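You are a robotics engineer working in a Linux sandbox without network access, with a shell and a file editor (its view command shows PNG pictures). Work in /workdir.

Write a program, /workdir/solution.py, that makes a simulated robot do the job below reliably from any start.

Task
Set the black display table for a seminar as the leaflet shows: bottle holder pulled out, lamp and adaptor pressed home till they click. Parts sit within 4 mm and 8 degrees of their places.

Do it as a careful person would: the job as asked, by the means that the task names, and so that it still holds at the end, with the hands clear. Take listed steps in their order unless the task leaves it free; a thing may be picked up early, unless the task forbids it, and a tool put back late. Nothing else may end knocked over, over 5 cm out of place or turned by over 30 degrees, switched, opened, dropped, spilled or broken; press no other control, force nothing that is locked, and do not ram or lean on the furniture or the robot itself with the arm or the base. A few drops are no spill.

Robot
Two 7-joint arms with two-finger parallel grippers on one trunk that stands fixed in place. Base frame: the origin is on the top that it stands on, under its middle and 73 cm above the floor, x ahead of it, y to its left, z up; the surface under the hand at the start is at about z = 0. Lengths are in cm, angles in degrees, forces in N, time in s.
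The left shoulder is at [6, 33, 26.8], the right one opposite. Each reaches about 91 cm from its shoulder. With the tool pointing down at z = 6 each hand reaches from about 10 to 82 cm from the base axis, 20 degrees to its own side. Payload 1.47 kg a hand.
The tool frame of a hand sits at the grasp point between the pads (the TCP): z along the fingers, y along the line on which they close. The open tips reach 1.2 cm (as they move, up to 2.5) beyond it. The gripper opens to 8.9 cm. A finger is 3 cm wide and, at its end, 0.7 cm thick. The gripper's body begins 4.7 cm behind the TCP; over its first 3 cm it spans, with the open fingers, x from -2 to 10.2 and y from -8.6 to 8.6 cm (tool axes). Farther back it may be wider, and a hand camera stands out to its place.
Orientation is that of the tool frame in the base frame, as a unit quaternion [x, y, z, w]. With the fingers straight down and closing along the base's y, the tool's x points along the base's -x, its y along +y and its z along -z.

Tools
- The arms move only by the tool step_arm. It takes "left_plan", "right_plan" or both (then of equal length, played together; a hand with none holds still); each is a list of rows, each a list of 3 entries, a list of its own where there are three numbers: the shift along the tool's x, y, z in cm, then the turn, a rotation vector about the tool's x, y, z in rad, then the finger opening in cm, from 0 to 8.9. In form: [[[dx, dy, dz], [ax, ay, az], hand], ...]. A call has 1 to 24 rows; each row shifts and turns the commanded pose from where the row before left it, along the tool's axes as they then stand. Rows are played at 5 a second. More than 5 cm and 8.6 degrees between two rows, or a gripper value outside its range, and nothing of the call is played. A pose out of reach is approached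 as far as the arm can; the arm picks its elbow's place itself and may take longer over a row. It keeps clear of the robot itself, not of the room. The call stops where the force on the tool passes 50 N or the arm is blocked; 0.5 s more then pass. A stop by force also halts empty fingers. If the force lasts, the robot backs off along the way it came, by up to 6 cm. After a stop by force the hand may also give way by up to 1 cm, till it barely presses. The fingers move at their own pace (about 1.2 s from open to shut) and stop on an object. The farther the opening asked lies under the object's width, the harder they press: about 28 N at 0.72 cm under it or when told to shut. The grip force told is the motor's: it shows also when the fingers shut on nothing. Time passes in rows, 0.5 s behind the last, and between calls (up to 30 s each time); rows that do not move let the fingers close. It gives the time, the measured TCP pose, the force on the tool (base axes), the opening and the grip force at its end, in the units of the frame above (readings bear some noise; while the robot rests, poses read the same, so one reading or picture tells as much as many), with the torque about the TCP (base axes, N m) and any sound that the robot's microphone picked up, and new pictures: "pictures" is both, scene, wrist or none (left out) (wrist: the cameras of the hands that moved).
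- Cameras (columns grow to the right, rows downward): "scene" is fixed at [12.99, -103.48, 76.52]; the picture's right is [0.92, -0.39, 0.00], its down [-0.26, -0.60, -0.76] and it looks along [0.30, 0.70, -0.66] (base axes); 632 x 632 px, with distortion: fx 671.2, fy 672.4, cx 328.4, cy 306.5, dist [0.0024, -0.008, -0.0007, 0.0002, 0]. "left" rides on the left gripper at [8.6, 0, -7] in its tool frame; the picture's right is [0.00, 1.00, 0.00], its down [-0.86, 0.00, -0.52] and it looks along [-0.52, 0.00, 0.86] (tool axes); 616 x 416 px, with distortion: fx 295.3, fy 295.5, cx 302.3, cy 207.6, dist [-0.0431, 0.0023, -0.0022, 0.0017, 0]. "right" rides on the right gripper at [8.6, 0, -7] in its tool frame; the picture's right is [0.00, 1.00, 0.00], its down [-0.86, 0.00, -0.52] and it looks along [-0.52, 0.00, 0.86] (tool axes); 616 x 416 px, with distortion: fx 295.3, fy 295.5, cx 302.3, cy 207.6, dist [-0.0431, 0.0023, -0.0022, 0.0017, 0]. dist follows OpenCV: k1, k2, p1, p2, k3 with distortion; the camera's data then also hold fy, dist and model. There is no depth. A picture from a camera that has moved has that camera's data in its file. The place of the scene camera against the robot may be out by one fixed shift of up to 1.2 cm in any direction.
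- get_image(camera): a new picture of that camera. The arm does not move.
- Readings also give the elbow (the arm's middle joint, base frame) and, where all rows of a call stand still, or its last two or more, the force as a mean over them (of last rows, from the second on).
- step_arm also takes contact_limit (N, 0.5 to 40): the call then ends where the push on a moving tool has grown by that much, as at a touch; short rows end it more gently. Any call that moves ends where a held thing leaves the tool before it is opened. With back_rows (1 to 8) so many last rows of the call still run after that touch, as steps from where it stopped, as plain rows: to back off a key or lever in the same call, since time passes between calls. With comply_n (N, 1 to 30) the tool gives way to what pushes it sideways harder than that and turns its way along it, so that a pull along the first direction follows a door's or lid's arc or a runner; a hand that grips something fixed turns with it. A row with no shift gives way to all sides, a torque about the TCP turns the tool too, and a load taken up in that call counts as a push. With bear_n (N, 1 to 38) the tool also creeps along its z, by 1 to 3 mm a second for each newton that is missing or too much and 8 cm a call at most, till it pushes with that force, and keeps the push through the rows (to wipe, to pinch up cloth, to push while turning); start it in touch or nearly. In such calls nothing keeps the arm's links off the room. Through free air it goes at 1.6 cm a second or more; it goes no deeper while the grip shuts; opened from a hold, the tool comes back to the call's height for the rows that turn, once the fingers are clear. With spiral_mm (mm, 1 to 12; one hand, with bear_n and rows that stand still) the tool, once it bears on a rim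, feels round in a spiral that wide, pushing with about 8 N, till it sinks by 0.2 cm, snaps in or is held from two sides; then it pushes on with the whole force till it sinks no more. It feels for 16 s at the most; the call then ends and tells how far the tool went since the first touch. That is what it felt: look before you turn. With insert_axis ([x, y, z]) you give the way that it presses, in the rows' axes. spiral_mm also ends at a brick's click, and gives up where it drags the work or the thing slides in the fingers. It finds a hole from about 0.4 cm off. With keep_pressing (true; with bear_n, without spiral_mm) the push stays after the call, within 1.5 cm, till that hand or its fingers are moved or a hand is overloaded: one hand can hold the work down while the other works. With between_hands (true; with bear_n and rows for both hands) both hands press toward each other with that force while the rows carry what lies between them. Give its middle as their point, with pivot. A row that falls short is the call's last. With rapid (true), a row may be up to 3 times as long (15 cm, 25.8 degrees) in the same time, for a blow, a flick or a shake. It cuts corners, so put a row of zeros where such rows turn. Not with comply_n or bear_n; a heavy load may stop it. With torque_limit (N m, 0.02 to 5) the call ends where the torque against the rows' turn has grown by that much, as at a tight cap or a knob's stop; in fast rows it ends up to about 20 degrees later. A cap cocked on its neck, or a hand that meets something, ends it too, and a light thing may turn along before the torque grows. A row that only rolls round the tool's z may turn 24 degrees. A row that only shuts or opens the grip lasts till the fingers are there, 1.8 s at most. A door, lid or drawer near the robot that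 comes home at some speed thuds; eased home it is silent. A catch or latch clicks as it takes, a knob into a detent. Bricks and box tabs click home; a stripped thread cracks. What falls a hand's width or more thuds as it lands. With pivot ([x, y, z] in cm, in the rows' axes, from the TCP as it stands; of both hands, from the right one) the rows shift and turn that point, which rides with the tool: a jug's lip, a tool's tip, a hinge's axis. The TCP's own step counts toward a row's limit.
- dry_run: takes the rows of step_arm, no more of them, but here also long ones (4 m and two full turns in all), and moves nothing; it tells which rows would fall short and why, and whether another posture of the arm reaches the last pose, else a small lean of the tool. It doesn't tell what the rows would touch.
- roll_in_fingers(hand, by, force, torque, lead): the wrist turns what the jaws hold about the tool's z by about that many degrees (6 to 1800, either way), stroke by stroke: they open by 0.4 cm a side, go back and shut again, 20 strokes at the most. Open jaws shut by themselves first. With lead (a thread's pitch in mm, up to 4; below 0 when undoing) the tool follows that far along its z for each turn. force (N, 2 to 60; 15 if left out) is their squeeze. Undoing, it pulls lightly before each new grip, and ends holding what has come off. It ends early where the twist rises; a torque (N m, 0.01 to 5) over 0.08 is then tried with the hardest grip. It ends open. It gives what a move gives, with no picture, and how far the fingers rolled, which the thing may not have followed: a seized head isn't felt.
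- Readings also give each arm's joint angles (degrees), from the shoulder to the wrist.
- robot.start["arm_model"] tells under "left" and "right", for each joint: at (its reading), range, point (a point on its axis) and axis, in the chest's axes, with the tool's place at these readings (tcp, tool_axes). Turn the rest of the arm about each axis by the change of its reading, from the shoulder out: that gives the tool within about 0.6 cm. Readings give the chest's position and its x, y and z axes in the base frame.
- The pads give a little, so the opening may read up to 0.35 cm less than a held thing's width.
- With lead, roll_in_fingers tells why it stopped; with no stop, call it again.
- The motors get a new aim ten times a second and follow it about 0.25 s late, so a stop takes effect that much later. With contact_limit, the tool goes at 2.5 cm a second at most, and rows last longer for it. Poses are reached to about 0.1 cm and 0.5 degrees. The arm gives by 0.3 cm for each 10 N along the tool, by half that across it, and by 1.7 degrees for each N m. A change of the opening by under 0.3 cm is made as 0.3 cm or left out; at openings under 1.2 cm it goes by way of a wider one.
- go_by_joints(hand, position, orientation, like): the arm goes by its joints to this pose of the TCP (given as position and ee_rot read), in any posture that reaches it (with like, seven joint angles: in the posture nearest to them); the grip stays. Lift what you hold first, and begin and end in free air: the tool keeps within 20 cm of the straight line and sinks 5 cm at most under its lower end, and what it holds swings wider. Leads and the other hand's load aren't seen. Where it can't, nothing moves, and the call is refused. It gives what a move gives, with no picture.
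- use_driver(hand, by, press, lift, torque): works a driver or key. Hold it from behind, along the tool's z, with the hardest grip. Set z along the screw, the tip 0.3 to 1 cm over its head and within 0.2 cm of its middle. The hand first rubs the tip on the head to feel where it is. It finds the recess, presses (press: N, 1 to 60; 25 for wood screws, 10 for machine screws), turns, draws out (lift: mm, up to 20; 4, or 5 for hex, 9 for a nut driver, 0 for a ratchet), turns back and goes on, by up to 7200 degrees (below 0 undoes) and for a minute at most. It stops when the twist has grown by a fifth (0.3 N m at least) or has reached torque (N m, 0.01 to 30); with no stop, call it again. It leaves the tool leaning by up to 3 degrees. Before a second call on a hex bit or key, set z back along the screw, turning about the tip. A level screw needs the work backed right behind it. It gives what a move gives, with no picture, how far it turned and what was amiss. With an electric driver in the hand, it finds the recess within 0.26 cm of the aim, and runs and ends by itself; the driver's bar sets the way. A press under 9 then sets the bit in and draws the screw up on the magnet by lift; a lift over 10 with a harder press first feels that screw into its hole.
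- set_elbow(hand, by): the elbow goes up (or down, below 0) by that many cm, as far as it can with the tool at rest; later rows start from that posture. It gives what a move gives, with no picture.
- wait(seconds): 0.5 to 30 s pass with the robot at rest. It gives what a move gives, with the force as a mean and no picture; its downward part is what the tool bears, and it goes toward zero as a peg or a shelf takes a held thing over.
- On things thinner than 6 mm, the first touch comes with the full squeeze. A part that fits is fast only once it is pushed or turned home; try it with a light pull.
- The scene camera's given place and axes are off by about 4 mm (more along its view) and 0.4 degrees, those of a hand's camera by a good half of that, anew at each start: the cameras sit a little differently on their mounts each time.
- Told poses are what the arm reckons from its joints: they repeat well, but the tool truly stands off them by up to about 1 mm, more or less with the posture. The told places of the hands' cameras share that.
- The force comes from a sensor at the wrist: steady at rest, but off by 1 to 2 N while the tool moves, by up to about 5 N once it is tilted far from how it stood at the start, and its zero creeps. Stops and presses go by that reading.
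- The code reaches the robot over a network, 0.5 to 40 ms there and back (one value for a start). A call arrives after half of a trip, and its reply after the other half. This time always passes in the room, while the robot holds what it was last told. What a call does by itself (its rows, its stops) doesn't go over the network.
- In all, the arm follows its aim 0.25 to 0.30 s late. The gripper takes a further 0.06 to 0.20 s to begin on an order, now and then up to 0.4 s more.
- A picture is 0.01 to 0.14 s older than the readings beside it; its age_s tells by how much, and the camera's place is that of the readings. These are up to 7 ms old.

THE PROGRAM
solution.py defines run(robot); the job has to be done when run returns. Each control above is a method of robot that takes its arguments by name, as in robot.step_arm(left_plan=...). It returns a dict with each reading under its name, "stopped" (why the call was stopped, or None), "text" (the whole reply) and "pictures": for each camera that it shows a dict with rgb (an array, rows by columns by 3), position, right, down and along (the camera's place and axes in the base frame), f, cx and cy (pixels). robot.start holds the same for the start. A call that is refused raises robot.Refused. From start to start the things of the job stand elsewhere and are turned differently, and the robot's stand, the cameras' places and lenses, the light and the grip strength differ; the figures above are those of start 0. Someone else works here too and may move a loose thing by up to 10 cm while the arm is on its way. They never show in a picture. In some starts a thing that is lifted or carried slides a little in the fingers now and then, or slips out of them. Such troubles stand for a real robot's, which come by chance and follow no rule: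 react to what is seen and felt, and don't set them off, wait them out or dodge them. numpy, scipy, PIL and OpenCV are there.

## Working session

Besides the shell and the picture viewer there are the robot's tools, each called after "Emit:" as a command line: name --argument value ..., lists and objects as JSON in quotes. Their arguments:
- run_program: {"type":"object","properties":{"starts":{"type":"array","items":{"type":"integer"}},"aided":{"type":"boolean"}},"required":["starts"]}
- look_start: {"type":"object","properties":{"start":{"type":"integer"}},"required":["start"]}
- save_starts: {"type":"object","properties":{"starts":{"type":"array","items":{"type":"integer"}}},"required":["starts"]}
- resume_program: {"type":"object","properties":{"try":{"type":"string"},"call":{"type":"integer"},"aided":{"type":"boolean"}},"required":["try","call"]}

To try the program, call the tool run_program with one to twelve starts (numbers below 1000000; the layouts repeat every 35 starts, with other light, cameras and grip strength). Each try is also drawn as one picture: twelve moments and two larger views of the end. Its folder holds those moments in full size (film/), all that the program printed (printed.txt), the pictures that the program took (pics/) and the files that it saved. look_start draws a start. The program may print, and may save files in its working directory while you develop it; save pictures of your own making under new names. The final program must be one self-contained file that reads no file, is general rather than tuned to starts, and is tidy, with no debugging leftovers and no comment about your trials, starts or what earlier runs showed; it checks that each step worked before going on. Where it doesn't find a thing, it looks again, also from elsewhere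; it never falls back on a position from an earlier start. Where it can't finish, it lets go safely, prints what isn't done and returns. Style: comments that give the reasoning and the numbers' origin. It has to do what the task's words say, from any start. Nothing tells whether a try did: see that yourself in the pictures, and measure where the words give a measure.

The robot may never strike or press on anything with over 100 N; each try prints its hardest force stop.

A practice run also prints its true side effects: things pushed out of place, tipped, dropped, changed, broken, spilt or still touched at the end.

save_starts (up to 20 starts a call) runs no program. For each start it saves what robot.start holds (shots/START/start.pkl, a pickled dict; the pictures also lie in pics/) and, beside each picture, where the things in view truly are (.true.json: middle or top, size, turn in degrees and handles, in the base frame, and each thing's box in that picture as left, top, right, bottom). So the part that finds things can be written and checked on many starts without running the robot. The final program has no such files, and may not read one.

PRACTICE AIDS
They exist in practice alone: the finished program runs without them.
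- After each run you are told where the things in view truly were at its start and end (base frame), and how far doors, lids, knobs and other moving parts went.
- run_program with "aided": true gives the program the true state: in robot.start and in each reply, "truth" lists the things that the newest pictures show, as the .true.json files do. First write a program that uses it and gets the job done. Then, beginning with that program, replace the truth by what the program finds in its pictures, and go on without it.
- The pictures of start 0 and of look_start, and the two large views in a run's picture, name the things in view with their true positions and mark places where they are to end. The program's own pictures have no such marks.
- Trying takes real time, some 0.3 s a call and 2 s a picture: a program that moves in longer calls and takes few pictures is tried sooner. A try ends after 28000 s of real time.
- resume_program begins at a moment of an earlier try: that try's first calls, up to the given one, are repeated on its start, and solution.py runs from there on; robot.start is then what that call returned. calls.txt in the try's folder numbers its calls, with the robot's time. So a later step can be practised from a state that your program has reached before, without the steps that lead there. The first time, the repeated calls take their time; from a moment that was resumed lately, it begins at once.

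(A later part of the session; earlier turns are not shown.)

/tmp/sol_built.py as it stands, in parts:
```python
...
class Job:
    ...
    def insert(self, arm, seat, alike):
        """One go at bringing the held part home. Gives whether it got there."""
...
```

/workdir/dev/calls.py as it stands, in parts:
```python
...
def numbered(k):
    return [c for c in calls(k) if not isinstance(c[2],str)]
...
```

```bash
cd /workdir && cat src/80_job.py; for f in build.py rec.py stub.py opt.py e8.py e6.py; do echo "#### $f"; cat dev/$f; done
```

```text
# ---------------------------------------------------------------------------
# The job
# ---------------------------------------------------------------------------

TOUCH = 3.0    # N: a little over the 2 N by which the force reading is off while the tool moves
TIGHT = 4.0    # a Plan that costs more than this is worth a look for a better one


class Job:
    def __init__(self, robot):
        self.rig = Rig(robot)
        self.scene = Scene(self.rig)
        self.sight = Sight(self.scene)

    # -- Taking a part ------------------------------------------------------

    def take(self, seat, rough=False):
        """Pick up the seat's part, and give the arm that holds it."""
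        part = seat.part
        for _ in range(5):
            plan = self.scene.plan(seat, rough)
            if plan is None:
                raise Trouble(f"no hand gets at the {part.name}")
            if self.close_in(plan, part):
                self.clamp(plan.arm, part, plan.grip)
                self.lift(plan.arm)
                return plan.arm
        raise Trouble(f"the {part.name} was elsewhere each time the hand came")

    def close_in(self, plan, part):
        """Bring the fingers just over the part, looking from above and again from there.
        If it is not where the plan had it, back off and give False."""
        arm, grip, planned = plan.arm, plan.grip, part.pose
        arm.grip(grip.width + SPARE)
        self.scene.go(arm, plan.joints)
        above = arm.pose
        top = max(carry(box.pose, box_corners(box.low, box.high))[:, 2].max() for box in part.placed())
        tips = moved_spheres(planned @ grip.tool, arm.outline())[:FINGER_SPHERES, 2].min()
        for _ in range(2):
            seen = self.sight.check(part, arm)
            distance, angle = part.offset(planned)
            if not seen or distance > 0.6 or angle > 6:
                arm.slide(above)
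                if not seen:
                    self.sight.search(part)
                return False
            arm.slide(raised(part.pose @ grip.tool, top + 1.2 - tips), pace=1)
        return True

    def clamp(self, arm, part, grip):
        over = arm.pose
        if arm.slide(part.pose @ grip.tool, pace=0.4, contact_limit=TOUCH + 1):
            arm.slide(raised(over, 5), pace=1)
            raise Trouble(f"the fingers met something on their way down to the {part.name}")
        arm.grip(0)
        if abs(arm.opening - grip.width) > 0.45:
            felt = arm.opening
            arm.grip(grip.width + SPARE)
            arm.slide(over, raised(over, 5), pace=1)
            raise Trouble(f"the fingers shut to {felt:.1f} cm on the {part.name}")
        arm.held, arm.hold, arm.width = part, inverse(arm.pose) @ part.pose, arm.opening

    def lift(self, arm):
        part = arm.held
        out = at(*self.scene.way_out(part)) @ raised(arm.pose, 0.3)
        self.sight.in_hand(arm, resting=True)
        part.pose = None
        arm.slide(out, raised(out, VIEW_RISE), pace=1)
        self.still_held(arm)

    @staticmethod
    def still_held(arm):
        if arm.opening < arm.width - 0.4:
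            part, arm.held = arm.held, None
            raise Trouble(f"the {part.name} slipped out of the fingers")

    # -- Putting it in its place --------------------------------------------

    def put(self, arm, seat):
        found = self.scene.way_to_leave(arm, seat, arm.hold, arm.width, self.scene.beside(seat))
        if found is None:
            raise Trouble(f"the {arm.hand} hand does not get the {seat.part.name} to its place")
        way, alike = found
        self.scene.go(arm, way.joints)
        self.still_held(arm)
        for _ in range(3):
            if self.insert(arm, seat, alike):
                self.release(arm, seat)
                return
        raise Trouble(f"the {seat.part.name} did not go home")

    def insert(self, arm, seat, alike):
        """One go at bringing the held part home. Gives whether it got there."""
        def tool(rise):
            return raised(seat.pose, rise) @ alike @ inverse(arm.hold)

        def short():
            return (arm.pose @ arm.hold)[2, 3] - seat.pose[2, 3]

        self.sight.aim(arm, seat)
        arm.slide(tool(seat.depth + 1.0), pace=0.5, contact_limit=TOUCH + 1)
        self.still_held(arm)
        self.sight.aim(arm, seat)
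        arm.slide(tool(seat.depth + 0.4), pace=0.3, contact_limit=TOUCH + 1)
        free, clicks, down = arm.force, self.rig.clicks, (-arm.pose[2, :3]).tolist()
        arm.slide(tool(-0.5), pace=0.25, contact_limit=TOUCH)
        if short() > 0.4:
            arm.slide(tool(-0.5), pace=0.2, contact_limit=2 * TOUCH)
        if seat.depth and short() > seat.depth - 0.6:
            arm.stand(2, bear_n=8, spiral_mm=5, insert_axis=down)
        if seat.clicks and short() < seat.depth - 0.25:
            self.press(arm, seat.push, free, clicks)
        home = self.rig.clicks > clicks if seat.clicks else short() < 0.3
        self.ease(arm, free)
        return home

    def press(self, arm, push, free, clicks):
        """Push straight down, 6 N harder each time, till it clicks or push N are reached."""
        for _ in range(16):
            if self.rig.clicks > clicks or (arm.force - free)[2] > push:
                break
            arm.slide(raised(arm.pose, -6 / STIFFNESS))
            say('   press', place_of(arm.pose @ arm.hold), arm.force - free)
        for _ in range(4):
            if (arm.force - free)[2] > 20: break
            arm.slide(raised(arm.pose, -6 / STIFFNESS))
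            say('   after', place_of(arm.pose @ arm.hold), arm.force - free)

    @staticmethod
    def ease(arm, free):
        """Take the push off, so that the hand does not lunge when the fingers open."""
        for _ in range(3):
            push = (arm.force - free)[2]
            if push > 2:
                arm.slide(raised(arm.pose, (push - 1) / STIFFNESS), pace=0.3)

    def release(self, arm, seat):
        part, arm.held = arm.held, None
        part.pose = seat.rest if seat.leans else arm.pose @ arm.hold
        (_, opening), *onward = seat.parting(arm.pose, arm.width)
        arm.grip(opening)
        for number, (pose, opening) in enumerate(onward, 1):
            arm.slide(pose, pace=1.5 if number == len(onward) else 0.3, opening=opening)

    # -- The steps ----------------------------------------------------------

    def move_bottle_aside(self):
        stop = self.scene.detour(self.scene.seats["bottle"])
        if stop is None:
            raise Trouble("there is no place to put the bottle aside")
        self.put(self.take(stop[1]), stop[1])

    def make_room(self, planner):
        """The tall bottle is what gets in the way: if it does, put it aside first."""
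        plan = planner()
        if plan is None or plan.cost > TIGHT:
            without = planner(ignoring=[self.scene.parts["bottle"]])
            if without and (plan is None or without.cost < plan.cost - 2):
                self.move_bottle_aside()
                plan = planner()
        return plan

    def install(self, seat):
        plan = self.make_room(functools.partial(self.scene.plan, seat))
        if plan is None or plan.cost > 2 * TIGHT:
            stop = self.scene.detour(seat)
            if stop and (plan is None or stop[0] < plan.cost - 2):
                self.put(self.take(stop[1], rough=True), stop[1])
        arm = self.take(seat)
        self.put(arm, seat)
        self.sight.check(seat.part, arm)

    def pull_holder(self):
        holder = self.scene.parts["bottle holder"]
        plan = self.make_room(self.scene.plan_pull)
        if plan is None:
            raise Trouble("no hand gets at the bottle holder's knob")
        arm, shut = plan.arm, holder.pose
        arm.grip(plan.grip.width + SPARE)
        self.scene.go(arm, plan.joints)
        self.sight.check(holder, arm)
        arm.slide(raised(holder.pose @ plan.grip.tool, 3), pace=1)
        self.clamp(arm, holder, plan.grip)
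        arm.held, free = None, arm.force
        arm.slide(self.scene.table.pose @ at(-HOLDER_TRAVEL - 0.5, HOLDER_Y) @ inverse(arm.hold), pace=0.4, contact_limit=12)
        holder.pose = arm.pose @ arm.hold
        arm.slide(at(*(arm.force - free) / 60) @ arm.pose, pace=0.3)
        arm.grip(plan.grip.width + SPARE)
        arm.slide(raised(arm.pose, VIEW_RISE), pace=1.5)
        self.sight.check(holder, arm)
#### build.py
import glob,sys
def source(dev=(), skip=()):
    return '\n\n'.join(open(f).read() for f in sorted(glob.glob('/workdir/src/*.py')) if not any(s in f for s in skip)) + ''.join('\n\n'+open('/workdir/dev/'+d).read() for d in dev)
def load(dev=()):
    import types
    m=types.ModuleType('sol'); src=source(dev); open('/tmp/sol_built.py','w').write(src)
    exec(compile(src,'/tmp/sol_built.py','exec'),m.__dict__); sys.modules['sol']=m; return m
if __name__=='__main__':
    open('/workdir/solution.py','w').write(source(sys.argv[1:]))
#### rec.py
# ---- development only: recorder
import pickle as _pickle, builtins as _b, time as _time
_log = None
def say(*a):
    global _log
    _log = _log or open('log.txt', 'w')
    _b.print(*[np.round(x, 2).tolist() if isinstance(x, np.ndarray) else (round(float(x), 2) if isinstance(x, (float, np.floating)) else x) for x in a], file=_log, flush=True)
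class Recorder:
    def __init__(s, robot):
        s.r = robot; s.Refused = robot.Refused; s.start = robot.start; s.f = open('calls.pkl', 'wb'); s.n = 0; s.truth = {}; s.all = []; s.last = []
        s.keep('start', {}, robot.start)
    def keep(s, name, a, r):
        d = dict(r)
        d['pictures'] = {c: {**p, 'rgb': cv2.imencode('.png', p['rgb'], [cv2.IMWRITE_PNG_COMPRESSION, 1])[1]} for c, p in (r.get('pictures') or {}).items()}
        _pickle.dump((name, a, d), s.f); s.f.flush()
        if r.get('truth') and r.get('pictures'): s.last = r['truth']; s.all += r['truth']
        for t in r.get('truth') or []: s.truth[t['name']] = t
    def __getattr__(s, name):
        def f(**a):
            try: r = getattr(s.r, name)(**a)
            except s.Refused as e:
                _pickle.dump((name, a, str(e)), s.f); say('   REFUSED', name, str(e)); raise
            s.n += 1; s.keep(name, a, r)
            extra = [l for l in r['text'].split('\n') if not l.startswith(('clock', 'left_', 'right_', 'chest', 'left joints', 'right joints', 'pictures', 'taken'))]
            extra = [l.replace('the force on the tool changed by as much as was asked; the commanded pose now lies on the row\'s line, as far along as the tool got', 'TOUCH') for l in extra]
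            if extra: say('   #', s.n, name, r.get('clock'), ' | '.join(extra)[:420])
            return r
        return f
def tpose(t):
    return flat(t['centre'][0], t['centre'][1], t['yaw'], t['centre'][2])
#### stub.py
TRUE_NAMES = {'pen block':'pen block','adaptor':'mains adaptor','lamp post':'lamp post','lamp head':'lamp head','bottle':'small bottle','tablet':'display tablet','phone':'phone',
  'first marker':'board marker','second marker':'board marker','marker board':'marker board','device block':'device block','adaptor rest':'adaptor rest'}
def true_of(R, part, near=None):
    ts = [t for t in R.last if t['name'] == TRUE_NAMES[part.name]]
    if not ts: return None
    if near is None: near = place_of(part.pose)
    return min(ts, key=lambda t: length(np.array(t['centre']) - near))
def load_truth(sc, things):
    by = {}
    for t in things:
        if t['name'] == 'board marker':
            m = by.setdefault('markers', [])
            if all(length(np.array(t['centre']) - o['centre']) > 1 for o in m): m.append(t)
        else: by[t['name']] = t
    h = by['display table bottle holder']['centre']; P = sc.parts
    P['table'].pose = flat(h[0] - 5.8, h[1] - HOLDER_Y, 0); P['bottle holder'].pose = P['table'].pose @ at(0, HOLDER_Y)
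    lf = by['leaflet']; P['leaflet'].pose = flat(lf['centre'][0], lf['centre'][1], lf['yaw'] + 90) @ at(-9.65)
    for k, v in TRUE_NAMES.items():
        if v in by: P[k].pose = tpose(by[v])
    for k, t in zip(('first marker', 'second marker'), by['markers']): P[k].pose = tpose(t)
class TrueSight:
    def __init__(s, scene): s.scene = scene; s.R = scene.arms[0].rig.robot
    def tell(s, arm, what, part):
        arm.look()
        if part.name == 'bottle holder': say(what, s.R.truth['display table bottle holder']); return None
        t = true_of(s.R, part, place_of(arm.pose @ arm.hold) if arm.held else None)
        rel = None if t is None else carry(inverse(arm.pose), t['centre'])
        say(what, part.name, arm.hand, 'call', s.R.n, 'op', arm.opening, arm.read('grasp_force'), t and (t['centre'], t['yaw'], t['tilt']), 'off', (rel - place_of(arm.hold)) if arm.held and t else None)
        return t
    def check(s, part, arm):
        t = s.tell(arm, 'check', part)
        if t and t['tilt'] < 3:
            if gap(tpose(t), part.pose)[0] > 0.5: say('MOVED', place_of(part.pose))
            part.pose = tpose(t)
        return True
    def search(s, part): raise Trouble('lost')
    def in_hand(s, arm, resting): s.tell(arm, 'held', arm.held)
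    def aim(s, arm, seat):
        t = s.tell(arm, 'aim', arm.held)
        if t:
            rel = carry(inverse(arm.pose), t['centre'])
            if length(rel - place_of(arm.hold)) > 0.18: say('SLID'); arm.hold[:3, 3] = rel
def spy(cls, name, after):
    f = getattr(cls, name)
    def g(*a, **k):
        r = f(*a, **k); after(r, *a, **k); return r
    setattr(cls, name, g)
spy(Arm, 'play', lambda r, arm, rows, **o: o and say('     play', o, place_of(arm.pose), 'F', arm.force))
spy(Scene, 'go', lambda r, sc, arm, q: say('  go', arm.hand, place_of(arm.pose), np.round(np.degrees(arm.joints)), 'op', arm.opening))
#### opt.py
STEPS=['adaptor','tablet','phone','bottle']; HOLDER_VIEWS=True
#### e8.py
Sight = TrueSight
def run(robot):
    R = Recorder(robot); job = Job(R); rig = job.rig; L, Rt = rig.arms['left'], rig.arms['right']
    sc = job.scene; P = sc.parts
    def view(arm, pose):
        q = arm.posture([pose], sc.obstacles(), arm.outline())
        if q is None: say('no posture', arm.hand, place_of(pose)); return False
        arm.travel(q[0], sc.obstacles()); arm.look(); return True
    for arm in (L, Rt):
        x, y, z = place_of(arm.pose)
        arm.slide(at(min(30 - x, 0), 0, max(38 - z, 0)) @ arm.pose, pace=3)
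    for arm, y in ((L, 20), (Rt, -20)): view(arm, flat(25, y, 0, 46) @ DOWN @ turn('y', 18))
    view(Rt, flat(28, -38, -60, 44) @ DOWN @ turn('y', 18))
    load_truth(sc, R.all)
    for name, seat in sc.seats.items():
        if name not in STEPS: continue
        say('==', name)
        try:
            if name == 'bottle':
                job.pull_holder(); H = P['bottle holder']; L.grip(WIDE); Rt.park(sc.obstacles())
                for yaw, pitch in ((30, 25), (270, 0), (180, 20), (320, -20)) if HOLDER_VIEWS else ():
                    view(L, viewpoint(turn('z', yaw) @ DOWN @ turn('y', pitch), carry(H.pose, [4.3, 0, 5]), 26))
            job.install(seat)
        except Trouble as e:
            say('TROUBLE', str(e))
            for arm in (L, Rt):
                if arm.held: raise
                arm.look(); say([(t['name'], t['centre'], t.get('tilt')) for t in R.last if t['name'] == TRUE_NAMES[name]])
    for arm in (Rt, L):
        arm.grip(WIDE); arm.other.park(sc.obstacles())
        view(arm, viewpoint(turn('z', 60 if arm is Rt else -60) @ DOWN @ turn('y', -10), carry(sc.table.pose, [3, -5, 10]), 42))
    L.park(sc.obstacles())
#### e6.py
def run(robot):
    # survey data set
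    R = Recorder(robot); rig = Rig(R); L, Rt = rig.arms['left'], rig.arms['right']
    sc = Scene(rig)
    for arm in (L, Rt):
        x, y, z = place_of(arm.pose)
        arm.slide(at(min(30 - x, 0), 0, max(38 - z, 0)) @ arm.pose, pace=3)
        say('back', arm.hand, place_of(arm.pose), np.degrees(arm.joints))
    def go(arm, pose):
        o = sc.obstacles()
        q = arm.posture([pose], o, arm.outline())
        if q is None: say('no posture', arm.hand, place_of(pose)); return False
        arm.travel(q[0], o); say('go', arm.hand, place_of(pose), np.degrees(arm.joints)); return True
    for arm, y in ((L, 20), (Rt, -20)):
        if go(arm, flat(25, y, 0, 46) @ DOWN @ turn('y', 18)): arm.look()
    h = R.truth['display table bottle holder']['centre']
    T = flat(h[0] - 5.8, h[1] - 18.3, 0); sc.table.pose = T
    lf = R.truth['leaflet']; sc.parts['leaflet'].pose = flat(lf['centre'][0], lf['centre'][1], lf['yaw'] + 90) @ at(-9.65)
    sc.parts['adaptor rest'].boxes = [Box((-60, -200, -20), (200, 200, SKY - 2))]; sc.parts['adaptor rest'].pose = np.eye(4)
    for arm, views in ((Rt, ((6, -28, -70, 15, 40), (3, -14, 180, 15, 36), (2, -10, 70, 15, 36), (-8, -15, 0, 15, 38))),
                       (L, ((12, 30, 70, 15, 40), (3, 10, 180, 15, 36), (3, 8, -70, 15, 36), (-6, 22, 10, 15, 38)))):
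        arm.other.park(sc.obstacles())
        for x, y, yaw, pitch, d in views:
            for dy in (0, 20, -20, 40, -40):
                if go(arm, viewpoint(turn('z', yaw + dy) @ DOWN @ turn('y', pitch), carry(T, [x, y, 6]), d)):
                    arm.look(); break
```

```bash
cd /workdir && for f in ds.py show.py log.sh calls.py plantest.py mont.py; do echo "#### $f"; cat dev/$f; done; ls runs/014_start43 runs/010_start43 | head -80; ls shots | head -50 | tr '\n' ' '
```

```text
#### ds.py
import sys,time; sys.path.insert(0,'/workdir/dev')
import build,numpy as np,glob,json,pickle,cv2; from calls import *
from mont import mont
np.set_printoptions(precision=2,suppress=True,linewidth=170)
S=build.load(['rec.py','stub.py'])
class Fake:
    def __init__(s,start): s.start=start
SURVEYS=sorted(glob.glob('/workdir/runs/009_*')+glob.glob('/workdir/runs/010_*'))
def load(d):
    """rig, scene (empty), shots (with .n .hand .truth), all truth"""
    C=numbered(d); rig=S.Rig(Fake(C[0][2])); sc=S.Scene(rig); shots=[]
    for n,c in enumerate(C):
        rig.reading.update(c[2])
        if c[0]=='get_image' and c[1]['camera']!='scene':
            arm=rig.arms[c[1]['camera']]
            s=S.Shot(pic(c),arm.camera,arm.pose,arm.opening,arm.surroundings()); s.n=n; s.hand=arm.hand; s.truth=c[2].get('truth') or []; s.opening=arm.opening; shots.append(s)
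    return rig,sc,shots
def truth_scene(rig,shots):
    t=S.Scene(rig); S.load_truth(t,[x for s in shots for x in s.truth]); return t
def overlay(shot,items,boxes=(),crop=None,scale=2,gamma=.8):
    im=cv2.resize((255*(shot.raw[...,::-1]/255.)**gamma).astype(np.uint8),None,fx=scale,fy=scale,interpolation=cv2.INTER_CUBIC)
    for shape,pose,col in items:
        l=shot.lines(shape,pose,boxes)
        if len(l):
            for p in shot.project(S.carry(pose,l.points)): cv2.circle(im,tuple(np.round((p+.5)*scale-.5).astype(int)),1,col,-1)
    if crop is not None:
        c,r=crop; x,y=np.round(shot.project(np.array(c,float))*scale).astype(int); r=r*scale
        im=cv2.copyMakeBorder(im,r,r,r,r,0); x=int(np.clip(x,0,616*scale)); y=int(np.clip(y,0,416*scale)); im=im[y:y+2*r,x:x+2*r].copy()
    cv2.putText(im,str(shot.n),(3,15),0,.5,(0,0,255),1)
    return im
def calibrated(d):
    """like load, with cameras calibrated and balanced on the true table"""
    rig,sc,shots=load(d); T=truth_scene(rig,shots); tb=T.table
    first=shots[:10] if '/009_' in d or '/010_' in d else shots
    boxes=T.parts['leaflet'].placed()
    tb.pose=S.calibrate(tb.shape,tb.pose,first,boxes)
    g=S.carry(tb.pose,[(S.SOCKET[0]+x,S.SOCKET[1]+y,7) for x in (-3.2,3.2) for y in np.linspace(-3,3,5)])
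    for a in rig.arms.values():
        w=[S.pick(s.smooth,s.project(g[v])) for s in shots if s.camera is a.camera and (v:=s.sees(g,boxes)).any()]
        if w: a.camera.gain=200/np.median(np.vstack(w),0)
    return rig,T,shots
#### show.py
import sys; sys.path.insert(0,'/workdir/dev')
from calls import *; from mont import mont
# show.py run out cols scale call...
C=numbered(sys.argv[1]); ims=[]
for a in sys.argv[5:]:
    im=bgr(C[int(a)]); im=(255*(im/255.)**.8).astype(np.uint8); cv2.putText(im,a,(3,15),0,.5,(0,0,255),1); ims.append(im)
mont(ims,'/workdir/v/'+sys.argv[2],int(sys.argv[3]),float(sys.argv[4]))
#### log.sh
#!/bin/bash
cut -c1-${2:-200} $1/log.txt | sed 's/step_arm//; s/stopped in row/row/; s/contact_limit/cl/; s/ hand)/)/'
#### calls.py
import pickle,cv2,numpy as np,glob
def rundir(k):
    return sorted(glob.glob(f'/workdir/runs/{int(k):03d}_*'))[0] if str(k).isdigit() else k
def calls(k):
    out=[]
    with open(rundir(k)+'/calls.pkl','rb') as f:
        while True:
            try: out.append(pickle.load(f))
            except Exception: break
    return out
def numbered(k):
    return [c for c in calls(k) if not isinstance(c[2],str)]
def pic(c,cam=None):
    ps=c[2]['pictures']; p=dict(ps[cam or list(ps)[0]]); p['rgb']=cv2.imdecode(p['rgb'],1); return p
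def bgr(c,cam=None): return pic(c,cam)['rgb'][...,::-1].copy()
#### plantest.py
import sys,time; sys.path.insert(0,'/workdir/dev')
import build,numpy as np,glob,json,pickle; from calls import *
S=build.load(['rec.py','stub.py'])
class Fake:
    def __init__(s,start): s.start=start
def truths(i):
    th=[t for c in ('scene','left','right') for t in json.load(open(f'/workdir/shots/{i}/pics/000_{c}.true.json'))['things']]
    for d in glob.glob('/workdir/runs/0[01]*_start*'):
        if int(d.split('start')[1])%35==i and d.split('/')[-1][:3] in ('009','010','014'): th+=[t for c in numbered(d) for t in c[2].get('truth') or []]
    return th
def scene(i):
    rig=S.Rig(Fake(pickle.load(open(f'/workdir/shots/{i}/start.pkl','rb')))); sc=S.Scene(rig); S.load_truth(sc,truths(i)); return sc
if __name__=='__main__':
  for i in map(int,sys.argv[1:]):
    try: sc=scene(i)
    except Exception as e: print(i,'incomplete',e); continue
    out=[]; t0=time.time()
    for name,seat in sc.seats.items():
        if name=='bottle':
            p=sc.plan_pull()
            if not p: q=sc.plan_pull([sc.parts['bottle']]); out.append('pull:NONE[%s, detour %s]'%(q and round(q.cost,1), (d:=sc.detour(seat)) and round(d[0],1)))
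            else: out.append('pull:%s%.1f'%(p.arm.hand[0],p.cost))
            sc.parts['bottle holder'].pose=sc.parts['bottle holder'].pose@S.at(-8.6)
        if seat.part.pose is None: out.append(name+'?'); seat.part.pose=seat.rest; continue
        p=sc.plan(seat)
        if p: out.append('%s:%s%.1f'%(name.split()[0][:4]+name.split()[-1][0],p.arm.hand[0],p.cost))
        else: out.append(name+':NONE')
        if not p or p.cost>5:
            q=sc.plan(seat,ignoring=[sc.parts['bottle']]); dt=sc.detour(seat)
            out[-1]+='[nobottle %s, detour %s]'%(q and round(q.cost,1), dt and round(dt[0],1))
        seat.part.pose=seat.rest
    print(i,np.round(sc.table.pose[:2,3],1),' '.join(out),'%.0fs'%(time.time()-t0),flush=True)
#### mont.py
import sys, cv2, numpy as np, pickle
def load(f):
    if f.endswith('.pkl'):
        return cv2.cvtColor(pickle.load(open(f,'rb'))['pic']['rgb'], cv2.COLOR_RGB2BGR)
    return cv2.imread(f)
def mont(files, out, cols=2, scale=1.0, rot=False):
    ims=[load(f) if isinstance(f,str) else f for f in files]
    if rot: ims=[i[::-1,::-1] for i in ims]
    ims=[cv2.resize(i,None,fx=scale,fy=scale,interpolation=cv2.INTER_CUBIC if scale>1 else cv2.INTER_AREA) for i in ims]
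    h=max(i.shape[0] for i in ims); w=max(i.shape[1] for i in ims)
    rows=-(-len(ims)//cols)
    M=np.zeros((rows*h,cols*w,3),np.uint8)
    for k,i in enumerate(ims):
        M[k//cols*h:k//cols*h+i.shape[0],k%cols*w:k%cols*w+i.shape[1]]=i
    cv2.imwrite(out,M)
if __name__=='__main__':
    a=sys.argv
    mont(a[5:],a[1],int(a[2]),float(a[3]),a[4]=='r')
runs/010_start43:
calls.pkl
calls.txt
film
film.png
log.txt
pics
printed.txt
solution.py

runs/014_start43:
calls.pkl
calls.txt
film
film.png
log.txt
pics
printed.txt
solution.py
0 1 10 11 12 13 14 15 16 17 18 19 2 20 21 22 23 24 25 26 27 28 29 3 30 31 32 33 34 4 5 6 7 8 9 
```

```bash
cd /workdir && export OMP_NUM_THREADS=1 OPENBLAS_NUM_THREADS=1 && python3 - <<'E'
import sys; sys.path.insert(0,'dev')
from calls import *
C=numbered('runs/010_start43')
print([(i,c[0]) for i,c in enumerate(C) if c[0]=='get_image'])
for t in C[[i for i,c in enumerate(C) if c[0]=='get_image'][0]][2]['truth']: print(t)
print(C[0][2].keys())
E
python3 dev/show.py runs/010_start43 a.png 3 0.9 $(python3 -c "
import sys; sys.path.insert(0,'dev')
from calls import *
C=numbered('runs/010_start43'); print(*[i for i,c in enumerate(C) if c[0]=='get_image'])")
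```

```text
[(6, 'get_image'), (9, 'get_image'), (14, 'get_image'), (17, 'get_image'), (20, 'get_image'), (23, 'get_image'), (30, 'get_image'), (34, 'get_image'), (37, 'get_image'), (40, 'get_image')]
{'name': 'small bottle', 'centre': [20.6, 14.1, 8.3], 'size': [5.8, 5.8, 16.6], 'yaw': -21.0, 'tilt': 0, 'foot_top_z': [0.0, 16.6]}
{'name': 'display tablet', 'centre': [28.2, -30.3, 8.1], 'size': [21.3, 1.0, 13.8], 'yaw': 1.0, 'tilt': 0, 'foot_top_z': [1.2, 15.0]}
{'name': 'phone', 'centre': [28.3, -35.0, 8.2], 'size': [6.8, 0.8, 14.0], 'yaw': 1.0, 'tilt': 0, 'foot_top_z': [1.2, 15.2]}
{'name': 'board marker', 'centre': [35.4, 42.5, 7.1], 'size': [1.4, 1.4, 11.8], 'yaw': -89.0, 'tilt': 0, 'foot_top_z': [1.2, 13.0]}
{'name': 'board marker', 'centre': [35.5, 36.5, 7.1], 'size': [1.4, 1.4, 11.8], 'yaw': -89.0, 'tilt': 0, 'foot_top_z': [1.2, 13.0]}
{'name': 'pen block', 'centre': [7.5, -8.5, 2.2], 'size': [6.0, 3.2, 4.4], 'yaw': 28.0, 'tilt': 0, 'foot_top_z': [0.0, 4.4]}
{'name': 'lamp post', 'centre': [44.7, 36.4, 9.7], 'size': [1.2, 1.2, 17.0], 'yaw': -89.0, 'tilt': 0, 'foot_top_z': [1.2, 18.2]}
{'name': 'lamp head', 'centre': [17.4, -20.0, 1.0], 'size': [13.8, 2.6, 2.0], 'yaw': 144.0, 'tilt': 0, 'foot_top_z': [0.0, 2.0]}
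{'name': 'mains adaptor', 'centre': [27.9, 34.8, 3.0], 'size': [4.4, 3.0, 5.9], 'yaw': 108.0, 'tilt': 0, 'foot_top_z': [0.0, 5.9]}
{'name': 'leaflet', 'centre': [51.7, -1.4, 20.0], 'size': [42.0, 19.3, 26.5], 'yaw': -92.0, 'tilt': 0, 'foot_top_z': [6.7, 33.2]}
{'name': 'display table bottle holder', 'centre': [30.5, 21.4, 5.0], 'handles': [[23.7, 21.4, 6.2]], 'moves': 'slides', 'axis': [-1.0, 0.0, 0.0], 'now': 0.0, 'shut_open': [0.0, 8.6]}
{'name': 'adaptor rest', 'centre': [18.9, -2.6, 1.3], 'size': [6.4, 4.4, 2.5], 'yaw': -90.0, 'tilt': 0, 'foot_top_z': [0.0, 2.5]}
dict_keys(['stopped', 'text', 'clock', 'left_position', 'left_ee_rot', 'left_wrist_force', 'left_wrist_torque', 'left_opening', 'left_grasp_force', 'left_joint angles', 'left_elbow', 'right_position', 'right_ee_rot', 'right_wrist_force', 'right_wrist_torque', 'right_opening', 'right_grasp_force', 'right_joint angles', 'right_elbow', 'chest position', 'chest axes', 'truth', 'pictures', 'arm_model'])
```

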